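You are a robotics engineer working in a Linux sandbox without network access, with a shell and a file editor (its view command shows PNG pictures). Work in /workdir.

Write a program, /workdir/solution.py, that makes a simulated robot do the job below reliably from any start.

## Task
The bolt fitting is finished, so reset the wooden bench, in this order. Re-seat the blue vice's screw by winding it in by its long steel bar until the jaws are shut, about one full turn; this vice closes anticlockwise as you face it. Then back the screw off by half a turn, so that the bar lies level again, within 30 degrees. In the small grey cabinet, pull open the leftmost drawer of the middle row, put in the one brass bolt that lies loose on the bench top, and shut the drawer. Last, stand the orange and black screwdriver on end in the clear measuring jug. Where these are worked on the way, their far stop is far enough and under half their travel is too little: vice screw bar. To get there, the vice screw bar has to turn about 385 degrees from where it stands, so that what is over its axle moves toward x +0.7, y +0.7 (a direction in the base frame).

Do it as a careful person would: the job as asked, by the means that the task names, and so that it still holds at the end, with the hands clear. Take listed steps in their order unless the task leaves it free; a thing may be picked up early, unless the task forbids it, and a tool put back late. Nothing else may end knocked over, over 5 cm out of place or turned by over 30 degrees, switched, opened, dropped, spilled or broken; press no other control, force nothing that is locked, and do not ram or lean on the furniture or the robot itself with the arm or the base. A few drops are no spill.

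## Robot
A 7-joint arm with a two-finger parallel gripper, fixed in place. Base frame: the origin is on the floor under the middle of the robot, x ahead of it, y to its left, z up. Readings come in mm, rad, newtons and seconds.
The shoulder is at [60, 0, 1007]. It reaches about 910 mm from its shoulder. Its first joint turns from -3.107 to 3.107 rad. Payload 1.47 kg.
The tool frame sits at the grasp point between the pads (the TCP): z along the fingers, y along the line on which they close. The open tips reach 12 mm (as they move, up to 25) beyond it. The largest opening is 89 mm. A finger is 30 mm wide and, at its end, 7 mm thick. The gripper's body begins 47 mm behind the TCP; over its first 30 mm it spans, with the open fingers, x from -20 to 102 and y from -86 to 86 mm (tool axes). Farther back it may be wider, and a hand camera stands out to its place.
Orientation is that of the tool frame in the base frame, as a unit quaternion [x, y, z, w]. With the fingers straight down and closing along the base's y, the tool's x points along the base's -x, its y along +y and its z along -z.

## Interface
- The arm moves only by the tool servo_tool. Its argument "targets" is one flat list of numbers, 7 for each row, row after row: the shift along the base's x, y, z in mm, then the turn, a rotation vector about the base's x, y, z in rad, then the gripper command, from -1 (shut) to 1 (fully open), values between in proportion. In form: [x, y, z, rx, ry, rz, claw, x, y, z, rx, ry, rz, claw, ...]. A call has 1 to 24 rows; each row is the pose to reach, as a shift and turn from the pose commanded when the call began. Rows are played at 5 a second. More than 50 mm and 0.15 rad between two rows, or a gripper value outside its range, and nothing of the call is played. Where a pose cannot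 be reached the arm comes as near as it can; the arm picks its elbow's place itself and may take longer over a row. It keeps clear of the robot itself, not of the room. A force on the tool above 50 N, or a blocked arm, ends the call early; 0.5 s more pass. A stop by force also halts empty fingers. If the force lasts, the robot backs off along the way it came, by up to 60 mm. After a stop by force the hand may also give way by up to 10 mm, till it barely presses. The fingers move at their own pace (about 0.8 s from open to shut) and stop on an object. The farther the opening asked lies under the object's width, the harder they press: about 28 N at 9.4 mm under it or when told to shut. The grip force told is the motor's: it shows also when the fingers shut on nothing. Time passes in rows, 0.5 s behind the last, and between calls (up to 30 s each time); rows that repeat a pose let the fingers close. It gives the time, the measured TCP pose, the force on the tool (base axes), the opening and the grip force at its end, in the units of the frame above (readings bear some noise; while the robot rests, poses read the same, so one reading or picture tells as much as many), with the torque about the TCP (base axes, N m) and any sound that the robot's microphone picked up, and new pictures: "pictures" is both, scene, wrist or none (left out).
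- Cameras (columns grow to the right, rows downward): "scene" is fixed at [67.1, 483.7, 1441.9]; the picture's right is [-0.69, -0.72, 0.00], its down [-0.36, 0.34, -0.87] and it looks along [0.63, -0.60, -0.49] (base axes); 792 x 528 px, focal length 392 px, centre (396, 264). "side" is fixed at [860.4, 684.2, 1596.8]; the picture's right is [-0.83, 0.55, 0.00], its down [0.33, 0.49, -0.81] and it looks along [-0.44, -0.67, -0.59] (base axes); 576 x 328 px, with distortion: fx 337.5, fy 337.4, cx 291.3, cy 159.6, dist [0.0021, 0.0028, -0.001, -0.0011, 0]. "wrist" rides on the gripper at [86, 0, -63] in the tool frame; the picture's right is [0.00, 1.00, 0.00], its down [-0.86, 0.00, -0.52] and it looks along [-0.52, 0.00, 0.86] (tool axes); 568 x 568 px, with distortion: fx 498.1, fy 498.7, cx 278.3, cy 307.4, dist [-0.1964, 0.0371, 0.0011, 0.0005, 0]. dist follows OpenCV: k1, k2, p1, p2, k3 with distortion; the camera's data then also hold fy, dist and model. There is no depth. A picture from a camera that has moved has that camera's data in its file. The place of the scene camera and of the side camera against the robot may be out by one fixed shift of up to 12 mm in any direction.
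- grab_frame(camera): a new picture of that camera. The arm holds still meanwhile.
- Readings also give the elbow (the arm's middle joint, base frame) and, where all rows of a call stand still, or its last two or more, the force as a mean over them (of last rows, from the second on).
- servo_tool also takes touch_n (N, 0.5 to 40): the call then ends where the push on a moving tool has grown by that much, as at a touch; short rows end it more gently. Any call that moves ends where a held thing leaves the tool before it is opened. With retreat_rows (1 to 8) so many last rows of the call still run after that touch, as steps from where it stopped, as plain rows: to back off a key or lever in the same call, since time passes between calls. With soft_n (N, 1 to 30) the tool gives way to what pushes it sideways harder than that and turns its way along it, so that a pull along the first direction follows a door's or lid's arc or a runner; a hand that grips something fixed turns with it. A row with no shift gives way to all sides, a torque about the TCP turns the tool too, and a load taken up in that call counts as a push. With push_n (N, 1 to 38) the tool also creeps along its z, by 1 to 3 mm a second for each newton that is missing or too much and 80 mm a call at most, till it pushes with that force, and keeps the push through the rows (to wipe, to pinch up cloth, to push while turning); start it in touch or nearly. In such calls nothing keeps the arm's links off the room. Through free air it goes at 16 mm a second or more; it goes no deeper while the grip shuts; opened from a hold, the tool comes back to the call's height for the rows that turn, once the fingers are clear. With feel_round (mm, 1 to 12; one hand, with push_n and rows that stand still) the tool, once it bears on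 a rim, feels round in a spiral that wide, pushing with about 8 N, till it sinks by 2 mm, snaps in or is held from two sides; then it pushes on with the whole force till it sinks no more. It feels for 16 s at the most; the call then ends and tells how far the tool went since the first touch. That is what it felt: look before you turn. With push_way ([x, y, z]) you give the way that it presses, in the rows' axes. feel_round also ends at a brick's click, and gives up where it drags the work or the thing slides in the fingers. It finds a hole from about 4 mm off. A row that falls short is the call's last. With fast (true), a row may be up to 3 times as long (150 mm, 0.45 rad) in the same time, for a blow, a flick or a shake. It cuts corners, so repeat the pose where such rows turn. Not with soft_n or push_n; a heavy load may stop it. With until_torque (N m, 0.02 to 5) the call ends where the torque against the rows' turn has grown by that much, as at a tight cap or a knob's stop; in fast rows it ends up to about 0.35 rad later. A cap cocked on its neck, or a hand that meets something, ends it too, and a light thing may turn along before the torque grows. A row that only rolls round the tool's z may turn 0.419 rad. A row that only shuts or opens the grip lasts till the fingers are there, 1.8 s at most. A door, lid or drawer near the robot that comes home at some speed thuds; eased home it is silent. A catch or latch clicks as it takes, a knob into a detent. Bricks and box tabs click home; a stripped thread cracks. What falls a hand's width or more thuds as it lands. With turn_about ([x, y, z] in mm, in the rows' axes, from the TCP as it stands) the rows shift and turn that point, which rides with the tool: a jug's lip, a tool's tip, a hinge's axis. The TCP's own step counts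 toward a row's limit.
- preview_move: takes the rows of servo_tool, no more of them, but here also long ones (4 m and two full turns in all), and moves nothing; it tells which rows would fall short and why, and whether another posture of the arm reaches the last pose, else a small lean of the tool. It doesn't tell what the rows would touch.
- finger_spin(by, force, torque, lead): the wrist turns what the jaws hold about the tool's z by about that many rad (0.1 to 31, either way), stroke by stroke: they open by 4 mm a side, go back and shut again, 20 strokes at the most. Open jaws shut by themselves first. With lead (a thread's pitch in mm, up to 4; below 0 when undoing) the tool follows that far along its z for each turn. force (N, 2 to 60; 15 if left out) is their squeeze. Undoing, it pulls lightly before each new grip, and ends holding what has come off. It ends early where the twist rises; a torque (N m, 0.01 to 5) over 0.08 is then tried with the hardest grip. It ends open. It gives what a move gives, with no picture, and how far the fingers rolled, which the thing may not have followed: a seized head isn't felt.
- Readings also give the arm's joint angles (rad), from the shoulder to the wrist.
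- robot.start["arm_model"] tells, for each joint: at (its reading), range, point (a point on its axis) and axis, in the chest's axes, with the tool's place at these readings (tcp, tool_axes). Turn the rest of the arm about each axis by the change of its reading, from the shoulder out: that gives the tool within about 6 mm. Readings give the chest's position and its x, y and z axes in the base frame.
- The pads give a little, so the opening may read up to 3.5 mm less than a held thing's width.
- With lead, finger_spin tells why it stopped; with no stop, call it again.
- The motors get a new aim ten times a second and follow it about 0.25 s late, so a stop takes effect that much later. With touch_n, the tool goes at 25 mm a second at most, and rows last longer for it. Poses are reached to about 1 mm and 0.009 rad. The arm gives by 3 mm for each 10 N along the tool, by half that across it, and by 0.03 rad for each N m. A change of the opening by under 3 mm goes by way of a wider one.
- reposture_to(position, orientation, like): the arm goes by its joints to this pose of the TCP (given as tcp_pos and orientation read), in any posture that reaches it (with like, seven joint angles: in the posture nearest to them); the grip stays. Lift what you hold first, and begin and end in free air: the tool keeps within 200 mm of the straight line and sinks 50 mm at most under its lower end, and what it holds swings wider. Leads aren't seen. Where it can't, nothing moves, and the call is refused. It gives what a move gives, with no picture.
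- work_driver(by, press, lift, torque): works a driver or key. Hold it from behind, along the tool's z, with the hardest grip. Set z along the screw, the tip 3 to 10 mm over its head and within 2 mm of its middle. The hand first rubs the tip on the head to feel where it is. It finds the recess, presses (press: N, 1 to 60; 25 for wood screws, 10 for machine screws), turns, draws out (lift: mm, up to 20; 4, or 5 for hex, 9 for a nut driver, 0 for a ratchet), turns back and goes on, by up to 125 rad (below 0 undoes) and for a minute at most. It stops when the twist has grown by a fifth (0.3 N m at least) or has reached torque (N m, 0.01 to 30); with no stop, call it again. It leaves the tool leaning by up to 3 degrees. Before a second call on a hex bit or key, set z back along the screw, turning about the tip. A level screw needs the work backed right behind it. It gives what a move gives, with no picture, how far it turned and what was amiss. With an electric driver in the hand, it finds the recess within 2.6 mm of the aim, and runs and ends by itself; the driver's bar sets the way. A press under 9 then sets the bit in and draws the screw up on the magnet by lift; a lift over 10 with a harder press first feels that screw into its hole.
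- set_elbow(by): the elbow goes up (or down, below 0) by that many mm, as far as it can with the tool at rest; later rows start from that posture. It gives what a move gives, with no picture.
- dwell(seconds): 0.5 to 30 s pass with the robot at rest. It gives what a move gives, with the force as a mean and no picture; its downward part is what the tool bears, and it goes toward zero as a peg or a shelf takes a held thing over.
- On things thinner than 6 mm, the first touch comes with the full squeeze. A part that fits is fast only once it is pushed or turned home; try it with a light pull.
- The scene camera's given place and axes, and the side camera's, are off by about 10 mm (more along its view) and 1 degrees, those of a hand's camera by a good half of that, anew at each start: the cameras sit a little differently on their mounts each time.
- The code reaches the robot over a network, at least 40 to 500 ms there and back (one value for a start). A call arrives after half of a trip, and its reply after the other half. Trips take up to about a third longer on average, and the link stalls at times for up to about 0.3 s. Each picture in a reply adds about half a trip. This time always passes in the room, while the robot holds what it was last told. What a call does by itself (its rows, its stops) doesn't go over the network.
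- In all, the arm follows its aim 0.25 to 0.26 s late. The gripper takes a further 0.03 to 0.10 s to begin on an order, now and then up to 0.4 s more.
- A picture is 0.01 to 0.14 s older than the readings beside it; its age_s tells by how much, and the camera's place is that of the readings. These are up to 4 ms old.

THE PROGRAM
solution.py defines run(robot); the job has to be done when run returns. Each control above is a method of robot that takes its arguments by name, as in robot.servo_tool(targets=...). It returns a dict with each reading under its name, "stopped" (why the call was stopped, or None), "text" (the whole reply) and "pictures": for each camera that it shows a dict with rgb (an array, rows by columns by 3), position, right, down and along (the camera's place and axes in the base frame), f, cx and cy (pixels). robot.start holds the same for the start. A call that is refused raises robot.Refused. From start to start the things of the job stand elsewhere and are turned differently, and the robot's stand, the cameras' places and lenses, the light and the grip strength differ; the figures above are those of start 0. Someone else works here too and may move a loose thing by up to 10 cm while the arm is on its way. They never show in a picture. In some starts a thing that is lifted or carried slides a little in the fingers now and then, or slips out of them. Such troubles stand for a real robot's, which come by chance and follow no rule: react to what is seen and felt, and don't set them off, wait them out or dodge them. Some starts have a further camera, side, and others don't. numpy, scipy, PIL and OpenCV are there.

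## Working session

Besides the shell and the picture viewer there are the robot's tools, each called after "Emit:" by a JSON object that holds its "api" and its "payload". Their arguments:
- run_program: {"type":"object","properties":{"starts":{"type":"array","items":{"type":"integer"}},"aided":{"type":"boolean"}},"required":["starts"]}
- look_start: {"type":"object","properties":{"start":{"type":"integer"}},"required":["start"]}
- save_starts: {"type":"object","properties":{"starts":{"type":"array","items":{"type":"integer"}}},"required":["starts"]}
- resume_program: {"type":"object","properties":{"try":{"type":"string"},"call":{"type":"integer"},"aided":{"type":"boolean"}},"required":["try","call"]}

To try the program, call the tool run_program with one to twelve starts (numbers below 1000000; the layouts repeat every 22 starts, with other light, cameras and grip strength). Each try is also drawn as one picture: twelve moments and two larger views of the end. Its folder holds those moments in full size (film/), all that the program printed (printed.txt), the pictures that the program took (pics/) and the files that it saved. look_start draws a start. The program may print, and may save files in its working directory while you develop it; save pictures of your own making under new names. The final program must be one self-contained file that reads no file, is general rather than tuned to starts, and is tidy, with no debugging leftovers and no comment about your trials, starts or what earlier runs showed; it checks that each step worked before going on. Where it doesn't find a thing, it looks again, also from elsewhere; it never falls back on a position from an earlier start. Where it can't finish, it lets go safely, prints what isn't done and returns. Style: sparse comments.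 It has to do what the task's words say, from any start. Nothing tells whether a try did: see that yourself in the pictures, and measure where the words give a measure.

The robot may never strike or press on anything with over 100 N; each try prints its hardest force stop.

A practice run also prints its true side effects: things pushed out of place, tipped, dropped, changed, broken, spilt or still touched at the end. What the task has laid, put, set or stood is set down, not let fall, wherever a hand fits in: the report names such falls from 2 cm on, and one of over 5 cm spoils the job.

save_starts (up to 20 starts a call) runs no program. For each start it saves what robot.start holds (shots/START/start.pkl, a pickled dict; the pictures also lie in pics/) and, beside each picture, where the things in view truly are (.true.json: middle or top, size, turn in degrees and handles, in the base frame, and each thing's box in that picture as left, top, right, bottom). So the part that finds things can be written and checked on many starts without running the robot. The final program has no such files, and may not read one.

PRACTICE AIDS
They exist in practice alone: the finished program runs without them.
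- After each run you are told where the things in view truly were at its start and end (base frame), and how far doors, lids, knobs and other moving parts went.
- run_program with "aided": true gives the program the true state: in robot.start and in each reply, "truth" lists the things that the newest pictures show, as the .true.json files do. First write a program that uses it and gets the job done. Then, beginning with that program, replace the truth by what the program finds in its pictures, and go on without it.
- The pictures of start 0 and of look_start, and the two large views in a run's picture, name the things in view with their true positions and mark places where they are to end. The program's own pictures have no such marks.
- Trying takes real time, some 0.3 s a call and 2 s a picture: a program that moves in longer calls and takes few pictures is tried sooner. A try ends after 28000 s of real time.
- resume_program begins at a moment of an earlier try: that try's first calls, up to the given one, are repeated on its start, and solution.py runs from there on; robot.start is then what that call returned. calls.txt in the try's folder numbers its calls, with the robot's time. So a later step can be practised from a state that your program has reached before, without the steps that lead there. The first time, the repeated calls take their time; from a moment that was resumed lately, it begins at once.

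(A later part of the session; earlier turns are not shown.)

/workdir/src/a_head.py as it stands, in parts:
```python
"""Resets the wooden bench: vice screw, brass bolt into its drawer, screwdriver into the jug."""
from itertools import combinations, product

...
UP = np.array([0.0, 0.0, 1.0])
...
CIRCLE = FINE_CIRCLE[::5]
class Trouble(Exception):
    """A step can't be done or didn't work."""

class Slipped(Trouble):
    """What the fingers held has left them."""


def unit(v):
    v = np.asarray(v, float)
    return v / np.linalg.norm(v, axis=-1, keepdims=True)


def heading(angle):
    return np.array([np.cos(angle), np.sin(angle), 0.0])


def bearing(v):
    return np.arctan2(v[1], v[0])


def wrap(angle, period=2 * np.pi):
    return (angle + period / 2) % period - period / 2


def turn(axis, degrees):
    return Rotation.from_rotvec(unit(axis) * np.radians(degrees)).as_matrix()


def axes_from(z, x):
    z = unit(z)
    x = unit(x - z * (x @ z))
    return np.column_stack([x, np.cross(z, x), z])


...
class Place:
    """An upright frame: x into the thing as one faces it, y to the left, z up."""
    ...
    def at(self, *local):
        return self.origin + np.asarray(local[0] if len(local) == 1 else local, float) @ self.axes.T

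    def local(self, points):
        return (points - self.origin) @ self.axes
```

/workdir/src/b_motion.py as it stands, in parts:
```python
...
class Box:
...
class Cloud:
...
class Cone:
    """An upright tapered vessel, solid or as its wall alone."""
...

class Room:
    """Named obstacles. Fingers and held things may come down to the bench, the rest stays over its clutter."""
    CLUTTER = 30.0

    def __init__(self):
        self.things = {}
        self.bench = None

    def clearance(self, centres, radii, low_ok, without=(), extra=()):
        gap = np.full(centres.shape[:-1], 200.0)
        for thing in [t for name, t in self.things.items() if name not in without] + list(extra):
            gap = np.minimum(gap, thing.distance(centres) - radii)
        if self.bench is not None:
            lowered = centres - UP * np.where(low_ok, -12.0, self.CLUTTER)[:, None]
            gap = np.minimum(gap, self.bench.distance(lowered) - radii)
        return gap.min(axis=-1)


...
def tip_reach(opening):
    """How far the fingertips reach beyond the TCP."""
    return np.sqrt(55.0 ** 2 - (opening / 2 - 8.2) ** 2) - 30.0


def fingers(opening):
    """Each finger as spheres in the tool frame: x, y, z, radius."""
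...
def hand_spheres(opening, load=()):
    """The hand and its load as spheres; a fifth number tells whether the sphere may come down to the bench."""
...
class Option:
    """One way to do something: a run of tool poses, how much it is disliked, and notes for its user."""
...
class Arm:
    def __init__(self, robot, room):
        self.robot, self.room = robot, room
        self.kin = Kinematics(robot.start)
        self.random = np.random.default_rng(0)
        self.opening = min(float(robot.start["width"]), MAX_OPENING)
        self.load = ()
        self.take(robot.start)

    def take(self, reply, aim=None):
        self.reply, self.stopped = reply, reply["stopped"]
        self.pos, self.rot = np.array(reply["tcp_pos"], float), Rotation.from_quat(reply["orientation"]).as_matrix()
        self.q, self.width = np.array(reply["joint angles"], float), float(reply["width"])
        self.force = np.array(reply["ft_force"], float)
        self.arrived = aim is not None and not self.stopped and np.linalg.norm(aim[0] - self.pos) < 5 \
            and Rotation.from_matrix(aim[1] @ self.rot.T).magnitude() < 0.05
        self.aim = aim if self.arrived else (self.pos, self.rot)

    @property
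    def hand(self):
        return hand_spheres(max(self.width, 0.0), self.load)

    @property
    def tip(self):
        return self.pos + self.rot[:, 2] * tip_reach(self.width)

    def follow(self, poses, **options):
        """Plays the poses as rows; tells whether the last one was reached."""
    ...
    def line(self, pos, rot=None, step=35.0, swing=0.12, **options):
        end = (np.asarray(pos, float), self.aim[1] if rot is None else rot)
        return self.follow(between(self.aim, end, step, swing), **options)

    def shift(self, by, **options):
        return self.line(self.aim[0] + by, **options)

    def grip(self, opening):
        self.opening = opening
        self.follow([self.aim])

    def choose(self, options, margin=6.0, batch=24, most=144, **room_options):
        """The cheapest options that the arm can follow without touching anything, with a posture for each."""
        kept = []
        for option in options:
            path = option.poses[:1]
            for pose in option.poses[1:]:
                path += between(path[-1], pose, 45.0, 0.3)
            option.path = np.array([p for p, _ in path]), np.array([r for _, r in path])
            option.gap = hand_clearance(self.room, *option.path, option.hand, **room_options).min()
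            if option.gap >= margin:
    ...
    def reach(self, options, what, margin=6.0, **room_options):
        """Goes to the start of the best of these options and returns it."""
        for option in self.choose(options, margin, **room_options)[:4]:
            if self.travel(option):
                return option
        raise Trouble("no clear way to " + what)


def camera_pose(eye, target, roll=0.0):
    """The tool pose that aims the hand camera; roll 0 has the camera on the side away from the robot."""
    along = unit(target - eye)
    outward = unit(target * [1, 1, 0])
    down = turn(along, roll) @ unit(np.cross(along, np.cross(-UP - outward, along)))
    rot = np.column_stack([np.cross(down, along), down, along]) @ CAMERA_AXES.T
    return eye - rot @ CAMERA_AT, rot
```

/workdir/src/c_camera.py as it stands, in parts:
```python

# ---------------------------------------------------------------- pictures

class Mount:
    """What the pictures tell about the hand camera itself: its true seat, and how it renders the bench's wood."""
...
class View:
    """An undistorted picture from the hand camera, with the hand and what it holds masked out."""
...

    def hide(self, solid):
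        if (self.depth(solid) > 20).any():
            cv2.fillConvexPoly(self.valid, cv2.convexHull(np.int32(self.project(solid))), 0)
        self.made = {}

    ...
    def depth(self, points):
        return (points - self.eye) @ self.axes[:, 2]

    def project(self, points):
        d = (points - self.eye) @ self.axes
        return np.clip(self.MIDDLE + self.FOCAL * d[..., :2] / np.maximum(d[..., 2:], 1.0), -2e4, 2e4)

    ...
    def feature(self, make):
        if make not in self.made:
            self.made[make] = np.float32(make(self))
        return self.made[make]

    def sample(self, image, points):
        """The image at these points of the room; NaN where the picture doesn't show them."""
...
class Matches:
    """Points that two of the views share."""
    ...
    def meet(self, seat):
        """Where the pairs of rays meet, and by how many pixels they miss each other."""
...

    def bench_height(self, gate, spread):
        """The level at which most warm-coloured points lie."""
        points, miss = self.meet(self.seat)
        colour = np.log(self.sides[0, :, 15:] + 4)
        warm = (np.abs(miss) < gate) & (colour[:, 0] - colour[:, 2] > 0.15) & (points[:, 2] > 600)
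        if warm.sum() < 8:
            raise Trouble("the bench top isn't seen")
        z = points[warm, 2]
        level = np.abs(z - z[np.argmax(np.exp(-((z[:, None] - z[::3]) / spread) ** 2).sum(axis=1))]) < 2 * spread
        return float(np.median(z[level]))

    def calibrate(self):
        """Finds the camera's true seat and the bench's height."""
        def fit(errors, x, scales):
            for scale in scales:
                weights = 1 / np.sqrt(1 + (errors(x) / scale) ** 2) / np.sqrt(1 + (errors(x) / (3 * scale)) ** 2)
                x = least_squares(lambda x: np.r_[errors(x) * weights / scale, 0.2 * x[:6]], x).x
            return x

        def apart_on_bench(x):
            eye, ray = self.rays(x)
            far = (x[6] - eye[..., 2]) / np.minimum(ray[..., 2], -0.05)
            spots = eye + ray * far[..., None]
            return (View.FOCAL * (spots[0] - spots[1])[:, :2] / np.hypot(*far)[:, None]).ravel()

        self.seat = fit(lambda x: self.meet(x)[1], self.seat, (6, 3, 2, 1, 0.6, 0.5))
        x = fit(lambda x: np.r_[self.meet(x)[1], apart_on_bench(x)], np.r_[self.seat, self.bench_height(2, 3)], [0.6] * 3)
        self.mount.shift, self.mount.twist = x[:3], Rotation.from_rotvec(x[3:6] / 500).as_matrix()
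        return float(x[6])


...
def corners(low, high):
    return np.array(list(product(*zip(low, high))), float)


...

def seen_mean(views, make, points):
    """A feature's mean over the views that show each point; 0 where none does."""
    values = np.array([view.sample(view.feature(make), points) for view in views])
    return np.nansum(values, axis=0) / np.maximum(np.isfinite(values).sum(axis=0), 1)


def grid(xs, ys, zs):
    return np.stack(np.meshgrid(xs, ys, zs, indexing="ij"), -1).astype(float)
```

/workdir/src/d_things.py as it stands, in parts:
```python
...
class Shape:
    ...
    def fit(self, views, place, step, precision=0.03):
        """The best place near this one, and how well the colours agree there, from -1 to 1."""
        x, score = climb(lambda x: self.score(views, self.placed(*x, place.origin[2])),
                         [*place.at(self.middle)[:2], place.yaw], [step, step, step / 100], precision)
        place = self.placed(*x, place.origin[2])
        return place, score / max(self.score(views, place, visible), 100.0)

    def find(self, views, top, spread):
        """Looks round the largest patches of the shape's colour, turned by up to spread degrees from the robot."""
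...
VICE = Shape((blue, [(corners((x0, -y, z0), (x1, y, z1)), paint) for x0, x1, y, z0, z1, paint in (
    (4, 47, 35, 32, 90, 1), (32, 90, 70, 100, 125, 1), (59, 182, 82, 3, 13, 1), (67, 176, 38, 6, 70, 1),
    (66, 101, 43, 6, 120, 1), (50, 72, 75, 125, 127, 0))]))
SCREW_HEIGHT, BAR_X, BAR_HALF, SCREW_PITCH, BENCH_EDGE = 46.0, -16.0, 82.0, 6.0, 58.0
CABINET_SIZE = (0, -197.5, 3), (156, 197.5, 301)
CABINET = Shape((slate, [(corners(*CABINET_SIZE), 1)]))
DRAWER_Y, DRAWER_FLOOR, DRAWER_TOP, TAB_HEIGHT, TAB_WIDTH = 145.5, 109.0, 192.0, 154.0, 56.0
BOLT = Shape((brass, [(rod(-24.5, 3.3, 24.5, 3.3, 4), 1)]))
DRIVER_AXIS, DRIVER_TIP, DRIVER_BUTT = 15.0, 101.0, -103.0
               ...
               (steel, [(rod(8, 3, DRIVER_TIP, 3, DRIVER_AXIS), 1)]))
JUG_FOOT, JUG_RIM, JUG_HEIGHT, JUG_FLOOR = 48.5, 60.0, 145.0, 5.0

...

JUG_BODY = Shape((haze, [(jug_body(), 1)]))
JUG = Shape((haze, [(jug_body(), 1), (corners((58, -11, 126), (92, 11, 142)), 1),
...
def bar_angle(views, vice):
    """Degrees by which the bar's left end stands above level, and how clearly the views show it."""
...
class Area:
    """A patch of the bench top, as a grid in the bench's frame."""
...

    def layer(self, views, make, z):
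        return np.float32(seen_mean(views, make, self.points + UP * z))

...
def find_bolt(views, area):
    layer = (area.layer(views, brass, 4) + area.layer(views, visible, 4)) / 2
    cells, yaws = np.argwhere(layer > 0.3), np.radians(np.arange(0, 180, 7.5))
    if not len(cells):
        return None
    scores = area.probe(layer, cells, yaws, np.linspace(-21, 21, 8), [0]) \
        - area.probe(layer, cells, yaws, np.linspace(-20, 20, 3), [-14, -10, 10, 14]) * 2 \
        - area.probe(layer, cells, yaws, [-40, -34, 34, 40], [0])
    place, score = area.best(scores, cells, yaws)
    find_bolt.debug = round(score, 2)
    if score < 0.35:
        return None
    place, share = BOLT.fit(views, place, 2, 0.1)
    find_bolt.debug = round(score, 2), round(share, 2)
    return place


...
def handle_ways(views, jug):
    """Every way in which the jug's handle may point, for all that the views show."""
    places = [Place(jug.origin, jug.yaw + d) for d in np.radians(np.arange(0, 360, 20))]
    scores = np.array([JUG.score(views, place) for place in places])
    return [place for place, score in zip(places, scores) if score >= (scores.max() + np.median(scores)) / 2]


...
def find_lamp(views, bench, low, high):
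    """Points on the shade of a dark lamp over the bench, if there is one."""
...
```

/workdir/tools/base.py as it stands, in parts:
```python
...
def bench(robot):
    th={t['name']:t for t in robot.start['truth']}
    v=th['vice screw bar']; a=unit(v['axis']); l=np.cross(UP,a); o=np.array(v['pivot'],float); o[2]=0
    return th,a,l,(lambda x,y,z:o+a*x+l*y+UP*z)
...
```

```bash
cd /workdir; python - <<'E'
s=open('src/a_head.py').read()
s=s.replace('''class Slipped(Trouble):''','''class Blocked(Trouble):
    """The arm has no clear way there."""


class Slipped(Trouble):''').replace("from itertools","from copy import copy\nfrom itertools")
open('src/a_head.py','w').write(s)

s=open('src/c_camera.py').read()
i=s.index('    def hide('); j=s.index('    @property\n    def eye')
s=s[:i]+'''    def without(self, solids):
        other = copy(self)
        other.valid, other.made = self.valid.copy(), {tone: self.feature(tone)}
        for solid in solids:
            if (self.depth(solid) > 20).all():
                cv2.fillConvexPoly(other.valid, cv2.convexHull(np.int32(self.project(solid))), 0)
        return other

'''+s[j:]
s=s.replace('''    def bench_height(self, gate, spread):
        """The level at which most warm-coloured points lie."""''','''    def bench_points(self, gate, spread):
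        """The warm-coloured points at the level where most of them lie."""''')
s=s.replace('''        z = points[warm, 2]
        level = np.abs(z - z[np.argmax(np.exp(-((z[:, None] - z[::3]) / spread) ** 2).sum(axis=1))]) < 2 * spread
        return float(np.median(z[level]))
''','''        z = points[warm, 2]
        level = z[np.argmax(np.exp(-((z[:, None] - z[::3]) / spread) ** 2).sum(axis=1))]
        return points[warm][np.abs(z - level) < 2 * spread]
''')
s=s.replace('''        x = fit(lambda x: np.r_[self.meet(x)[1], apart_on_bench(x)], np.r_[self.seat, self.bench_height(2, 3)], [0.6] * 3)
''','''        x = np.r_[self.seat, np.median(self.bench_points(2, 3)[:, 2])]
        x = fit(lambda x: np.r_[self.meet(x)[1], apart_on_bench(x)], x, (0.6, 0.6, 0.6))
''')
s=s.replace('''def seen_mean(views, make, points):
    """A feature's mean over the views that show each point; 0 where none does."""
    values = np.array([view.sample(view.feature(make), points) for view in views])
    return np.nansum(values, axis=0) / np.maximum(np.isfinite(values).sum(axis=0), 1)
''','''def seen_mean(views, make, points, least=1, otherwise=0.0):
    """A feature's mean over the views that show each point."""
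    values = np.array([view.sample(view.feature(make), points) for view in views])
    count = np.isfinite(values).sum(axis=0)
    return np.where(count >= least, np.nansum(values, axis=0) / np.maximum(count, 1), otherwise)
''')
open('src/c_camera.py','w').write(s)

s=open('src/d_things.py').read()
s=s.replace('''    def layer(self, views, make, z):
        return np.float32(seen_mean(views, make, self.points + UP * z))''','''    def layer(self, views, make, z, *unseen):
        return np.float32(seen_mean(views, make, self.points + UP * z, *unseen))''')
s=s.replace('''    layer = (area.layer(views, brass, 4) + area.layer(views, visible, 4)) / 2
''','''    layer = (area.layer(views, brass, 4, 2 if len(views) > 2 else 1, -0.5) + 1) / 2
''')
s=s.replace('''    if score < 0.35:
        return None
    place, share = BOLT.fit(views, place, 2, 0.1)
    find_bolt.debug = round(score, 2), round(share, 2)
    return place
''','''    if score < 0.45:
        return None
    place, share = BOLT.fit(views, place, 2, 0.1)
    find_bolt.debug = round(score, 2), round(share, 2)
    return place if share > 0 else None
''')
open('src/d_things.py','w').write(s)

s=open('src/b_motion.py').read()
s=s.replace('''class Room:''','''class Beyond:
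    """All that is farther from an upright axis than reach and lower than height."""

    def __init__(self, axis, reach, height):
        self.axis, self.reach, self.height = axis, reach, height

    def distance(self, points):
        return np.maximum(self.reach - np.linalg.norm((points - self.axis)[..., :2], axis=-1), points[..., 2] - self.height)


class Room:''')
s=s.replace('''        self.load = ()
        self.take(robot.start)
''','''        self.load, self.held = (), None
        self.take(robot.start)
''')
s=s.replace('''        self.aim = aim if self.arrived else (self.pos, self.rot)

''','''        self.aim = aim if self.arrived else (self.pos, self.rot)
        if self.held:
            width = float(self.robot.dwell(seconds=0.8)["width"]) if self.stopped else self.width
            if width < 0.5 * self.held:
                self.load, self.held, self.width = (), None, width
                raise Slipped("what the fingers held has slipped out")

''')
s=s.replace('''    def grip(self, opening):
        self.opening = opening
        self.follow([self.aim])
''','''    def grip(self, opening):
        self.opening, self.held = opening, None
        self.follow([self.aim])

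    def seize(self, least, most):
        """Shuts the fingers; tells whether they hold something of such a width."""
        self.grip(0.0)
        self.held = self.width if least < self.width < most else None
        return self.held is not None

    def carry(self, centres, radii):
        self.load = np.column_stack([(centres - self.pos) @ self.rot, radii])
''')
s=s.replace('''        raise Trouble("no clear way to " + what)''','''        raise Blocked("no clear way to " + what)''')
open('src/b_motion.py','w').write(s)
E
cat > src/e_scene.py <<'E'


# ---------------------------------------------------------------- looking

class Scene:
    """What is known of the bench and its things, and the looking that keeps it up to date."""
    FINDERS = {"bolt": find_bolt, "screwdriver": find_driver, "jug": find_jug}

    def __init__(self, arm):
        self.arm, self.room, self.mount = arm, arm.room, Mount()
        self.axis = arm.kin.shoulder * [1, 1, 0]
        self.screens, self.loose = {}, {}
        self.vice = self.cabinet = self.bench = self.overview = self.low = self.high = None

    def snap(self):
        arm = self.arm
        picture = arm.robot.grab_frame(camera="wrist")["pictures"]["wrist"]
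        parts = fingers(max(arm.width, 0.0)) + ([arm.load] if len(arm.load) else [])
        return [View(picture, self.mount, arm.pos, arm.rot, parts)]

    def look_from(self, stances):
        """A view from the best stance that the arm can take, if any; each is eye, target, roll and cost."""
        options = [Option([camera_pose(eye, target, roll)], cost, self.arm.hand) for eye, target, roll, cost in stances]
        try:
            self.arm.reach(options, "a place to look from", margin=20)
        except Blocked:
            return []
        return self.snap()

    def look_at(self, target, yaw, pitch, distance):
        opaque = [self.room.things[name] for name in ("cabinet", "drawer", "lamp") if name in self.room.things]
        stances = []
        for aside, steeper, farther in product((0, 20, -20, 45, -45), (0, -12, 10, -28), (1, 1.3)):
            down = np.radians(min(pitch + steeper, 88))
            eye = target + distance * farther * (UP * np.sin(down) - heading(yaw + np.radians(aside)) * np.cos(down))
            sight = np.linspace(eye, target + unit(eye - target) * 70, 10)
            cost = abs(aside) / 30 + abs(steeper) / 15 + 2 * (farther - 1)
            cost += 3 * any(thing.distance(sight).min() < 10 for thing in opaque)
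            stances += [(eye, target, roll, cost + abs(roll) / 60) for roll in (0, 40, -40)]
        return self.look_from(stances)

    def sweep(self, azimuths, outward=150):
        views, height = [], UP * (self.arm.kin.shoulder[2] + 460)
        for way in map(heading, np.radians(azimuths)):
            eyes = [(self.axis + way * r + height, abs(r - 450) / 100) for r in (450, 490, 400)]
            views += self.look_from([(eye, eye + way * outward - UP * 300, 0, cost) for eye, cost in eyes])
        return views

    def take_wood(self, views, points):
        colours = np.concatenate([view.sample(np.float32(view.rgb), points).reshape(-1, 3) for view in views])
        self.mount.wood = np.log(np.nanmedian(colours, axis=0) + 6)
        for view in views:
            view.made = {keypoints: view.feature(keypoints)}

    def survey(self):
        arm, shoulder = self.arm, self.arm.kin.shoulder
        self.room.things.update(near=Beyond(shoulder, 300, min(shoulder[2] + 170, arm.pos[2] - 50)),
                                far=Beyond(shoulder, 620, shoulder[2] + 340))
        side, views, trouble = 1 if arm.pos[1] > 0 else -1, [], None
        for azimuths, outward in (((70, 35, 0, -35, -70), 150), ((-90, -52, -17, 17, 52, 90), 220)):
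            views += self.sweep(side * np.array(azimuths), outward)
            try:
                self.first_sight(views)
                break
            except Trouble as error:
                trouble = error
        else:
            raise trouble
        middle = (self.vice.at(VICE.middle) + self.cabinet.at(0, DRAWER_Y, 170)) / 2
        facing, height = bearing(middle - self.axis), shoulder[2] + 460
        for aside, roll, rise in ((45, 60, 10), (0, 0, 60), (0, -80, -30), (-45, -60, 10)):
            views += self.look_from([(self.axis + heading(facing + np.radians(aside * k)) * 400 + UP * (height + rise),
                                      middle, roll * m, 2 - k - m) for k in (1, 0.7, 0.4) for m in (1, 0.7)])
        self.measure(views)
        for name in ("near", "far"):
            del self.room.things[name]
        self.note("jug", self.screened(views), self.low, self.high)
        views += self.look_at(self.cabinet.at(-230, 30, 0), self.bench.yaw, 82, 480)
        views += self.look_at(self.cabinet.at(0, DRAWER_Y, 100), self.cabinet.yaw, 30, 380)
        views += self.look_at(self.vice.at(40, 0, 60), self.vice.yaw, 55, 350)
        self.measure(views)
        self.overview = self.screened(views)
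        for name in self.FINDERS:
            self.note(name, self.overview, self.low, self.high)

    def first_sight(self, views):
        if len(views) < 2:
            raise Trouble("the arm can't look round")
        points = Matches(views).bench_points(15, 15)
        self.take_wood(views, points[:, None] + CIRCLE * 25)
        top = np.median(points[:, 2])
        self.vice, self.cabinet = VICE.find(views, top, 105), CABINET.find(views, top, 60)
        if self.vice is None or self.cabinet is None:
            raise Trouble("the %s isn't seen" % ("vice" if self.vice is None else "cabinet"))

    def measure(self, views):
        """Calibrates the camera on these views, then places the fixed things and what the arm must keep off."""
        top = Matches(views).calibrate()
        self.take_wood(views, Place([*self.cabinet.origin[:2], top], self.cabinet.yaw).at(
            grid(np.arange(-350, -10, 10), np.arange(-80, 420, 10), [0])))
        for step in (15, 3):
            self.vice, self.cabinet = (shape.fit(views, Place([*place.origin[:2], top], place.yaw), step)[0]
                                       for shape, place in ((VICE, self.vice), (CABINET, self.cabinet)))
        vice, cabinet, things = self.vice, self.cabinet, self.room.things
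        self.bench = bench = Place(vice.at(BENCH_EDGE, 0, 0), vice.yaw)
        self.screens = {"cabinet": cabinet.at(corners(*CABINET_SIZE))}
        self.screens.update({k: vice.at(points) for k, (points, _) in enumerate(VICE.layers[0][1])})
        extent = bench.local(np.vstack(list(self.screens.values())))
        back, right, left = extent[:, 0].max() + 50, extent[:, 1].min() - 60, extent[:, 1].max() + 40
        self.low, self.high = np.array([0.0, right]), np.array([back, left])
        self.room.bench = Box(bench, (0, -3000, -900), (3000, 3000, 0))
        things.update(cabinet=Box(cabinet, (-16, -198, 0), CABINET_SIZE[1]),
                      vice=Box(vice, (30, -84, 0), (184, 84, 128)), slide=Box(vice, (4, -37, 30), (40, 37, 100)),
                      bar=Box(vice, (-24, -90, SCREW_HEIGHT - 90), (-3, 90, SCREW_HEIGHT + 90)),
                      hub=Box(vice, (-33, -15, SCREW_HEIGHT - 15), (4, 15, SCREW_HEIGHT + 15)),
                      wall=Box(bench, (back, -3000, -900), (3000, 3000, 2000)),
                      right=Box(bench, (-20, -3000, -900), (3000, right, 340)),
                      left=Box(bench, (-3000, left + 200, -900), (3000, 3000, 120)))
        shade = find_lamp(views, bench, (140, right, 250), (back, left, 500))
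        if shade is not None:
            things["lamp"] = Cloud(np.vstack([shade + bench.x * d for d in range(0, 300, 15)]), 6)

    def screened(self, views):
        return [view.without(self.screens.values()) for view in views]

    def note(self, name, views, low, high):
        """Looks for a loose thing in these views, within this part of the bench, and remembers where it is."""
        low, high = np.maximum(low, self.low), np.minimum(high, self.high)
        place = self.FINDERS[name](views, Area(self.bench, low, high)) if views and (high > low + 20).all() else None
        if place is None:
            return None
        self.loose[name] = place
        if name == "jug":
            handles = [way.at(points) for way in handle_ways(views, place) for points in JUG_OUTGROWTH]
            self.room.things.update(jug=Cone(place.origin, JUG_FOOT + 1, JUG_RIM + 1, JUG_HEIGHT),
                                    handle=Cloud(np.array(handles), 13))
        elif name == "screwdriver":
            self.room.things[name] = Cloud(place.at(DRIVER_SPINE[:, :3]), 15)
        return place

    def recheck(self, name, views, reach=130):
        if name not in self.loose:
            return None
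        middle, reach = self.bench.local(self.loose[name].origin)[:2], reach + (110 if name == "screwdriver" else 50)
        return self.note(name, self.screened(views), middle - reach, middle + reach)

    def locate(self, name):
        """Where a loose thing is now: looks where it was last seen, then over the whole bench."""
        for wide in (False, True, True):
            if wide or name not in self.loose:
                self.search(name)
            if name not in self.loose:
                continue
            for aside, pitch, distance in ((0, 72, 380), (35, 58, 450)):
                target = self.loose[name].origin + UP * (60 if name == "jug" else 0)
                views = self.look_at(target, bearing(target - self.axis) + np.radians(aside), pitch, distance)
                if self.recheck(name, views):
                    return self.loose[name], views
            del self.loose[name]
        raise Trouble("the %s can't be found" % name)

    def search(self, name):
        views, lean = [], self.arm.random.uniform(-0.5, 0.5)
        spots = [self.bench.at(*(self.low + (self.high - self.low) * share), 0)
                 for share in ((0.45, 0.5), (0.5, 0.75), (0.2, 0.7), (0.2, 0.45), (0.25, 0.2), (0.5, 0.3))]
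        for k, spot in enumerate(spots):
            views += self.screened(self.look_at(spot, bearing(spot - self.axis) + lean, (60, 75)[k % 2], 520))
            if k >= 2 and self.note(name, views, self.low, self.high):
                return
E
python - <<'E'
s=open('/workdir/src/d_things.py').read()
s=s.replace('''JUG_FOOT, JUG_RIM''','''DRIVER_SPINE = np.array([(x, 0, DRIVER_AXIS, r) for x, r in (
    (-88, 16), (-70, 17), (-50, 16), (-30, 14), (-12, 13), (12, 4), (34, 4), (56, 4), (78, 4), (97, 4))], float)

JUG_FOOT, JUG_RIM''',1)
s=s.replace('''JUG_BODY = Shape''','''JUG_OUTGROWTH = [(-60, 0, 138), (72, 0, 132)] + [(92, 0, z) for z in range(35, 130, 15)]
JUG_BODY = Shape''',1)
open('/workdir/src/d_things.py','w').write(s)
E
cat > src/f_job.py <<'E'


# ---------------------------------------------------------------- the job

class Job:
    PEG_RADIUS, PEG_DEPTH, WIND = 56.0, 17.0, 385.0
    TAB_OPENING, DRAWER_PULL = 72.0, 120.0

    def __init__(self, robot):
        self.arm = Arm(robot, Room())
        self.scene, self.things = Scene(self.arm), self.arm.room.things
        self.shut_at = None

    # The shut fingers push the bar round like a peg. Angles run anticlockwise from the right, as one faces the vice.

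    def peg(self, rot, angle, wound, out=0.0):
        vice, a = self.scene.vice, np.radians(angle)
        crossing = vice.at(BAR_X + SCREW_PITCH * wound / 360, -self.PEG_RADIUS * np.cos(a),
                           SCREW_HEIGHT + self.PEG_RADIUS * np.sin(a))
        return crossing + rot[:, 2] * (self.PEG_DEPTH - tip_reach(0) - out), rot

    def enter_peg(self, angle, wound):
        """Puts the peg in beside the bar; gives the tool's axes and the peg's lag behind a level bar."""
        arm, vice, options = self.arm, self.scene.vice, []
        arm.grip(0.0)
        hand = arm.hand[arm.hand[:, 2] < -5]
        for yaw, pitch, roll in product((0, 10, -10, 18, -18, 26, -26, 34, -34), (0, 12), (0, 90, -90)):
            rot = turn(UP, yaw) @ turn(vice.y, pitch) @ turn(vice.x, roll) @ axes_from(vice.x, UP)
            poses = [self.peg(rot, angle, wound, 70)] + [self.peg(rot, angle + a, a) for a in range(0, 460, 45)]
            options.append(Option(poses, abs(yaw) / 25 + pitch / 30 + abs(roll) / 200, hand, half=7 if roll else 15))
        option = arm.reach(options, "the vice's bar", margin=2)
        rot = option.poses[0][1]
        if not arm.line(*self.peg(rot, angle, wound), touch_n=6):
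            arm.line(*option.poses[0])
            raise Trouble("the fingers met something on the way in beside the bar")
        return rot, np.degrees(np.arcsin((option.half + 4.5) / self.PEG_RADIUS))

    def circle_peg(self, rot, start, end, wound, force):
        """Moves the peg round; gives the angle that it got to. wound tells the screw's turn for a peg angle."""
        arm, vice = self.arm, self.scene.vice
        angles = np.linspace(start, end, int(abs(end - start) // 10) + 2)[1:]
        for part in np.array_split(angles, len(angles) // 16 + 1):
            arm.follow([self.peg(rot, a, wound(a)) for a in part], touch_n=force)
            if arm.stopped:
                _, y, z = vice.local(arm.pos + rot[:, 2] * (tip_reach(0) - self.PEG_DEPTH))
                return part.mean() + wrap(np.degrees(np.arctan2(z - SCREW_HEIGHT, -y)) - part.mean(), 360)
        return end

    def leave_peg(self, rot, angle, away, wound):
        angle = self.circle_peg(rot, angle, angle + away, lambda a: wound, 15)
        self.arm.line(*self.peg(rot, angle, wound, 70))

    def read_bar(self):
        scene, views = self.scene, []
        for aside, pitch in ((0, 22), (-20, 40), (20, 10)):
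            views += scene.look_at(scene.vice.at(BAR_X, 0, SCREW_HEIGHT), scene.vice.yaw + np.radians(aside), pitch, 300)
            if views:
                angle, clearness = bar_angle(views, scene.vice)
                note("bar", angle, clearness)
                if clearness > 1.15:
                    return angle
        raise Trouble("the vice's bar can't be made out")

    def reseat_vice(self):
        first = 180 - self.read_bar()
        entry = first - 65
        rot, lag = self.enter_peg(entry, 0)

        def winding(angle):
            return np.clip(angle + lag - first, 0, self.WIND)

        expected, angle = first + self.WIND - lag, entry
        for force in (14, 24):
            angle = self.circle_peg(rot, angle, expected + 50, winding, force)
            note("stop", angle, expected, self.arm.force)
            if angle > expected - 15:
                break
        if not self.arm.stopped or abs(angle - expected) > 35:
            self.leave_peg(rot, angle, -20, winding(angle))
            raise Trouble("the vice's jaws didn't come to a stop after about one turn")
        end = angle + 2 * lag - 362
        angle = self.circle_peg(rot, angle, end, lambda a: self.WIND - 180 + np.clip(a - end, 0, 180), 30)
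        self.leave_peg(rot, angle, 25, self.WIND - 180)
        if abs(angle - end) > 45:
            raise Trouble("the vice's screw didn't back off")
        for _ in range(3):
            tilt = self.read_bar()
            if abs(tilt) < 14:
                return
            entry, way = 90 - tilt, np.sign(tilt)
            rot, lag = self.enter_peg(entry, self.WIND - 180)
            angle = self.circle_peg(rot, entry, 90 + way * (90 - lag), lambda a: self.WIND - 180, 20)
            self.leave_peg(rot, angle, -25 * way, self.WIND - 180)
        raise Trouble("the vice's bar doesn't lie level")

    def press_drawer_home(self, opened, pulling):
        """Presses the fingers on the drawer's front on either side of its tab until it stands at its stop."""
        arm, cabinet, options = self.arm, self.scene.cabinet, []
        arm.grip(self.TAB_OPENING)
        for tilt, camera in ((15, 1), (8, 1), (22, 1), (15, -1), (28, -1), (40, -1)):
            rot = turn(cabinet.y, tilt) @ axes_from(cabinet.x, UP * camera)
            face = cabinet.at(-15 * np.sin(np.radians(tilt)), DRAWER_Y, TAB_HEIGHT) - rot[:, 2] * tip_reach(arm.opening)
            face -= UP * 8 * np.tan(np.radians(tilt))
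            outs = (opened + 45, 16) + ((self.DRAWER_PULL + 45,) if pulling else ())
            options.append(Option([(face - cabinet.x * out, rot) for out in outs], abs(tilt - 15) / 20 + (camera < 0),
                                  arm.hand, face=face))
        option = self.arm.reach(options, "the drawer", margin=2, without=("drawer",))
        arm.line(option.face + cabinet.x * 10, step=12, touch_n=7)
        short = (option.face - arm.pos) @ cabinet.x
        note("face", short, arm.force, arm.stopped)
        self.things.pop("drawer", None)
        return short if arm.stopped else -np.inf

    def set_drawer_out(self, out):
        low, high = (-out - 16, DRAWER_Y - 46, DRAWER_FLOOR - 4), (0, DRAWER_Y + 46, DRAWER_TOP)
        self.things["drawer"] = Box(self.scene.cabinet, low, high)
        self.scene.screens["drawer"] = self.scene.cabinet.at(corners(low, high))

    def open_drawer(self):
        arm, cabinet, opened = self.arm, self.scene.cabinet, 0.0
        for _ in range(4):
            short = self.press_drawer_home(opened, pulling=True)
            opened, gripped = 0.0, False
            if abs(short) < 9:
                self.shut_at = short
                arm.shift(-cabinet.x * (tip_reach(TAB_WIDTH) - tip_reach(self.TAB_OPENING) + 3))
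                start = arm.pos
                try:
                    gripped = arm.seize(TAB_WIDTH - 6, TAB_WIDTH + 4)
                    note("tab", arm.width, arm.force)
                    if gripped:
                        arm.shift(-cabinet.x * self.DRAWER_PULL, step=12, touch_n=25)
                except Slipped:
                    gripped = False
                opened = max((start - arm.pos) @ cabinet.x, 0.0)
                note("pulled", opened, arm.width, arm.force)
            arm.grip(self.TAB_OPENING)
            arm.shift(-cabinet.x * 40)
            self.set_drawer_out(opened)
            if gripped and opened > self.DRAWER_PULL - 12:
                return opened
        raise Trouble("the drawer didn't come open")

    def shut_drawer(self, opened):
        for _ in range(3):
            short = self.press_drawer_home(opened, pulling=False)
            self.arm.shift(-self.scene.cabinet.x * 50)
            if abs(short - self.shut_at) < 3:
                del self.scene.screens["drawer"]
                return
            opened = max(short, 0.0)
            self.set_drawer_out(opened)
        raise Trouble("the drawer didn't shut")

    def brass_in_drawer(self, opened):
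        """How many square millimetres of brass show on the drawer's floor."""
        cabinet = self.scene.cabinet
        views = self.scene.look_at(cabinet.at(-opened / 2, DRAWER_Y, DRAWER_FLOOR), cabinet.yaw, 75, 330)
        floor = cabinet.at(grid(np.arange(4 - opened, 20), DRAWER_Y + np.arange(-41, 42), [DRAWER_FLOOR + 4]))
        return float((seen_mean(views, brass, floor) > 0).sum()) if views else np.nan

    def pick(self, name, grips, widths):
        """Finds the thing afresh, looks once more from just above it and shuts the fingers on it."""
        arm, scene = self.arm, self.scene
        for _ in range(5):
            place, views = scene.locate(name)
            scene.recheck("jug", views)
            option = grips(place)
            seen = scene.recheck(name, scene.snap(), reach=20)
            if seen is None:
                continue
            turned = wrap(seen.yaw - place.yaw, np.pi if name == "bolt" else 2 * np.pi)
            note("seen", name, seen.origin, np.degrees(seen.yaw), seen.origin - place.origin, np.degrees(turned))
            if np.linalg.norm(seen.origin - place.origin) > 8 or abs(turned) > 0.12:
                continue
            swing = turn(UP, np.degrees(turned))
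            above, down = ((seen.origin + swing @ (p - place.origin), swing @ r) for p, r in option.poses[:2])
            arm.line(*above)
            if option.feel:
                arm.line(down[0] + UP * 10, touch_n=4)
                if arm.arrived:
                    arm.line(down[0] - UP * 8, step=3, touch_n=3)
                there = arm.stopped and abs(arm.pos[2] - down[0][2]) < 6
                note("bench", arm.pos[2] - down[0][2], arm.force)
                if there:
                    arm.shift(UP * 1.0)
            else:
                there = arm.line(*down, step=20, touch_n=4) or arm.pos[2] - down[0][2] < 3
            if there and arm.seize(*widths):
                note("held", arm.width, arm.force)
                return seen, option, above
            note("missed", there, arm.width, arm.force)
            opening = option.opening
            arm.grip(opening)
            arm.line(*above)
        raise Trouble("the %s can't be gripped" % name)

    def bolt_grips(self, bolt):
        self.arm.grip(30.0)
        options = []
        for flip, skew, pitch in product((0, 180), (0, 20, -20, 40, -40), (0, 12, -12, 24, -24, 32, -32)):
            opening = 22 + abs(skew) * 0.4
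            along = heading(bolt.yaw + np.radians(flip + skew))
            rot = turn(np.cross(UP, along), pitch) @ axes_from(-UP, along)
            corner = rot[:, 2] * tip_reach(opening) + rot[:, 0] * np.sign(pitch) * 15
            down = bolt.origin + along * np.sign(pitch) * 4 - corner
            options.append(Option([(down - rot[:, 2] * 90, rot), (down, rot)], abs(skew) / 20 + abs(pitch) / 10,
                                  hand_spheres(opening), opening=opening, feel=True))
        option = self.arm.reach(options, "the bolt", margin=4)
        self.arm.grip(option.opening)
        return option

    def stow_bolt(self, opened):
        arm, scene, cabinet = self.arm, self.scene, self.scene.cabinet
        before = self.brass_in_drawer(opened)
        for _ in range(5):
            try:
                bolt, _, above = self.pick("bolt", self.bolt_grips, (3, 12))
                arm.carry(bolt.at(grid((-20, 0, 20), [0], [4])[:, 0, 0]), [6] * 3)
                arm.line(above[0] + (arm.pos - above[0]) / 2)
                self.lay_in_drawer(opened)
            except Slipped:
                note("slipped", arm.pos)
                scene.loose["bolt"] = Place([*arm.tip[:2], scene.bench.origin[2]], 0)
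            after = self.brass_in_drawer(opened)
            note("brass", before, after)
            if after > before + 80:
                return
        raise Trouble("the bolt isn't in the drawer")

    def lay_in_drawer(self, opened):
        arm, cabinet, options = self.arm, self.scene.cabinet, []
        spot = cabinet.at(30 - opened, DRAWER_Y, DRAWER_FLOOR)
        for yaw, pitch in product((0, 8, -8, 16, -16), (0, 10, 20)):
            rot = turn(UP, yaw) @ turn(cabinet.y, -pitch) @ axes_from(-UP, -cabinet.x)
            poses = [(spot + UP * height - rot[:, 2] * tip_reach(6), rot) for height in (125, 25)]
            options.append(Option(poses, abs(yaw) / 12 + pitch / 15, arm.hand))
        option = arm.reach(options, "the open drawer", margin=4, without=("drawer",))
        arm.line(option.poses[1][0] + UP * 15, step=20, touch_n=4)
        if arm.arrived:
            arm.line(option.poses[1][0] - UP * 25, step=4, touch_n=3)
        height = arm.tip[2] - spot[2]
        note("over floor", height, arm.force)
        if height < 40:
            arm.shift(UP * 1.5)
            arm.grip(13.0)
            arm.load = ()
        arm.line(*option.poses[0])
        if arm.held:
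            raise Trouble("the fingers don't get down into the drawer")

    def run(self):
        self.scene.survey()
        note("survey")
        self.reseat_vice()
        opened = self.open_drawer()
        self.stow_bolt(opened)
        self.shut_drawer(opened)


def run(robot):
    Job(robot).run()
E
cat > tools/dev.py <<'E'


import pickle, time
_LOG, _T0, _JOB = [], time.time(), []
np.set_printoptions(precision=1, suppress=True, linewidth=200)
def note(*a):
    j = _JOB[0]
    f = lambda x: '%.1f' % x if isinstance(x, (float, np.floating)) else str(x)[:60]
    with open('notes.txt', 'a') as o: o.write('%d/%d ' % (j.arm.reply['clock'], time.time() - _T0) + ' '.join(map(f, a)) + '\n')
_init = Job.__init__
def _i(self, robot):
    _init(self, robot); _JOB.append(self)
Job.__init__ = _i
_vinit = View.__init__
def _v(self, picture, mount, pos, rot, parts):
    p = dict(picture); p['rgb'] = cv2.imencode('.jpg', np.ascontiguousarray(picture['rgb']), [1, 97, cv2.IMWRITE_JPEG_SAMPLING_FACTOR, cv2.IMWRITE_JPEG_SAMPLING_FACTOR_444])[1]
    _LOG.append((p, pos, rot, parts)); note('pic', len(_LOG) - 1); _vinit(self, picture, mount, pos, rot, parts)
View.__init__ = _v
_reach = Arm.reach
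def _r(self, options, what, *a, **k):
    try: o = _reach(self, options, what, *a, **k)
    except Trouble as e:
        note('reach', what, e); raise
    note('reach', what, 'cost', float(o.cost), float(o.total), 'gap', float(o.gap), o.q); return o
Arm.reach = _r
_note = Scene.note
def _n(self, name, *a):
    p = _note(self, name, *a)
    note('find', name, None if p is None else p.origin, None if p is None else np.degrees(p.yaw), getattr(self.FINDERS[name], 'debug', '')); return p
Scene.note = _n
_run = run
def run(robot):
    try: _run(robot)
    finally:
        s = _JOB[0].scene; P = lambda p: None if p is None else (p.origin, p.yaw)
        pickle.dump(dict(log=_LOG, mount=s.mount.__dict__, vice=P(s.vice), cabinet=P(s.cabinet), loose={k: P(v) for k, v in s.loose.items()}), open('rec.pkl', 'wb'))
        note('end', P(s.vice), P(s.cabinet))
E
cat > tools/build.sh <<'E'
cd /workdir; cat src/*.py tools/dev.py > solution.py; python -m py_compile solution.py
E
sh tools/build.sh; wc -l solution.py
```

```text
1387 solution.py
```

Emit:
{"api": "run_program", "payload": {"starts": [0]}}

```text
start 0: the program crashed; ended at 110 s after 49 calls; force stops 0; side effects: none; picture: runs/013_start0/film.png
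truly, at the start (base frame, mm): vice screw bar middle [602.0, 303.0, 886.0], turned to 385.0 degrees (shut 0.0, open 200.0); middle left small parts cabinet drawer middle [706.0, -330.0, 977.0], slid to 0.0 (shut 0.0, open 125.0); brass bolt middle [597.0, -3.0, 844.0], turned -45.0 degrees; middle left small parts cabinet drawer inside top [707.0, -331.0, 949.0], turned -135.0 degrees; cross screwdriver middle [395.0, -165.0, 855.0], turned -61.0 degrees; measuring jug middle [725.0, -74.0, 912.0], turned -45.0 degrees
truly, at the end (base frame, mm): vice screw bar middle [602.0, 303.0, 886.0], turned to 385.0 degrees (shut 0.0, open 200.0); middle left small parts cabinet drawer middle [706.0, -330.0, 977.0], slid to 0.0 (shut 0.0, open 125.0); brass bolt middle [597.0, -3.0, 844.0], turned -45.0 degrees; middle left small parts cabinet drawer inside top [707.0, -331.0, 949.0], turned -135.0 degrees; cross screwdriver middle [395.0, -165.0, 855.0], turned -61.0 degrees; measuring jug middle [725.0, -74.0, 912.0], turned -45.0 degrees; vice jaw middle [655.0, 250.0, 910.0], slid to 6.4 (shut 0.0, open 80.0)
truly, parts that move: vice screw bar turns from 0 (shut) to 200 (open) degrees: 385 at the start, 385 to 385 on the way, 385 at the end; middle left small parts cabinet drawer slides from 0 (shut) to 125 (open) mm: 0 at the start, 0 to 0 on the way, 0 at the end; top second small parts cabinet drawer slides from 0 (shut) to 125 (open) mm: 0 at the start, 0 to 0 on the way, 0 at the end; top third small parts cabinet drawer slides from 0 (shut) to 125 (open) mm: 0 at the start, 0 to 0 on the way, 0 at the end; top left small parts cabinet drawer slides from 0 (shut) to 125 (open) mm: 0 at the start, 0 to 0 on the way, 0 at the end; top right small parts cabinet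 drawer slides from 0 (shut) to 125 (open) mm: 0 at the start, 0 to 0 on the way, 0 at the end; calico polishing mop turns from 0 (shut) to 360 (open) degrees: 0 at the start, 0 to 0 on the way, 0 at the end; polisher switch turns from 0 (shut) to 90 (open) degrees: 0 at the start, 0 to 0 on the way, 0 at the end
Traceback (most recent call last):
  File "solution.py", line 1383, in run
    try: _run(robot)
         ~~~~^^^^^^^
  File "solution.py", line 1350, in run
    Job(robot).run()
    ~~~~~~~~~~~~~~^^
  File "solution.py", line 1343, in run
    self.reseat_vice()
    ~~~~~~~~~~~~~~~~^^
  File "solution.py", line 1155, in reseat_vice
    rot, lag = self.enter_peg(entry, 0)
               ~~~~~~~~~~~~~~^^^^^^^^^^
  File "solution.py", line 1119, in enter_peg
    option = arm.reach(options, "the vice's bar", margin=2)
  File "solution.py", line 1371, in _r
    try: o = _reach(self, options, what, *a, **k)
             ~~~~~~^^^^^^^^^^^^^^^^^^^^^^^^^^^^^^
  File "solution.py", line 434, in reach
    raise Blocked("no clear way to " + what)
<run_path>.Blocked: no clear way to the vice's bar
```

```bash
cd /workdir; cut -c1-150 runs/013_start0/notes.txt | grep -v " pic "
```

```text
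6/6 reach a place to look from cost 0.0 0.4 gap 141.2 [ 1.2 -0.6  0.   1.9 -0.   0.8  0.1]
15/15 reach a place to look from cost 0.0 0.7 gap 142.6 [ 0.6 -0.6  0.   1.9 -0.   0.8  0. ]
17/17 reach a place to look from cost 0.0 0.1 gap 144.4 [ 0.1 -0.6 -0.   1.9 -0.   0.8  0. ]
20/21 reach a place to look from cost 0.0 0.5 gap 142.6 [ 0.4 -0.7 -0.5  1.9 -0.8  1.   0.5]
24/28 reach a place to look from cost 0.0 0.3 gap 141.2 [-1.3 -0.6  0.   1.9  0.1  0.8 -0.2]
31/37 reach a place to look from cost 0.0 0.1 gap 125.0 [-1.6 -0.6 -0.   2.1  0.1  0.5 -0.1]
35/43 reach a place to look from cost 0.4 0.5 gap 86.0 [-1.  -0.4  0.   2.   0.1  0.4 -0.1]
41/50 reach a place to look from cost 0.0 0.1 gap 126.9 [-0.4 -0.6  0.   2.1  0.1  0.5 -0.1]
46/56 reach a place to look from cost 0.0 0.1 gap 127.0 [ 0.2 -0.6  0.1  2.1  0.1  0.5 -0.1]
48/59 reach a place to look from cost 0.0 0.1 gap 125.7 [ 0.8 -0.6  0.1  2.1  0.1  0.5 -0. ]
51/63 reach a place to look from cost 0.4 0.5 gap 85.3 [ 1.4 -0.5  0.1  2.   0.1  0.4  0. ]
60/76 reach a place to look from cost 0.3 0.9 gap 93.8 [ 1.3  0.2 -0.   1.1 -1.3  2.2  1.6]
64/81 reach a place to look from cost 0.0 0.4 gap 200.0 [ 0.2 -0.5 -0.1  1.6 -0.1  1.2  0.1]
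68/85 reach a place to look from cost 0.0 0.4 gap 127.7 [-0.3 -0.1 -0.2  1.3  0.7  1.7 -1.8]
70/89 reach a place to look from cost 0.3 0.6 gap 95.8 [-1.1  0.2 -0.   0.9  1.2  2.2 -1.8]
70/98 find jug [712.3 -62.5 840.4] 316.3 [np.float64(1.55)]
84/110 reach a place to look from cost 0.6 1.4 gap 102.0 [-0.1 -0.8 -0.1  1.8 -0.3  1.5  0.2]
88/114 reach a place to look from cost 0.7 1.3 gap 96.5 [ 0.4 -0.2  0.   2.6 -1.8  1.3  2. ]
91/119 reach a place to look from cost 0.0 0.3 gap 102.0 [ 1.   0.1  0.1  1.9 -1.2  1.2  1.3]
91/128 find bolt [596.9  -2.8 840.4] -44.4 (np.float32(1.0), np.float64(0.65))
91/131 find screwdriver [ 394.4 -164.8  840.4] 298.4 (np.float32(1.43), np.float64(0.71))
91/133 find jug [713.1 -62.4 840.4] 316.4 [np.float64(1.56)]
91/133 survey
107/144 reach a place to look from cost 0.0 0.3 gap 100.0 [ 1.3  0.7 -0.   1.8 -1.5  1.7  1.8]
107/147 bar 25.5 1.5
109/148 reach the vice's bar no clear way to the vice's bar
109/148 end (array([611.8, 292.8, 840.4]), -0.7836129727118167) (array([ 550.7, -380.8,  840.4]), -0.786983420185098)
```

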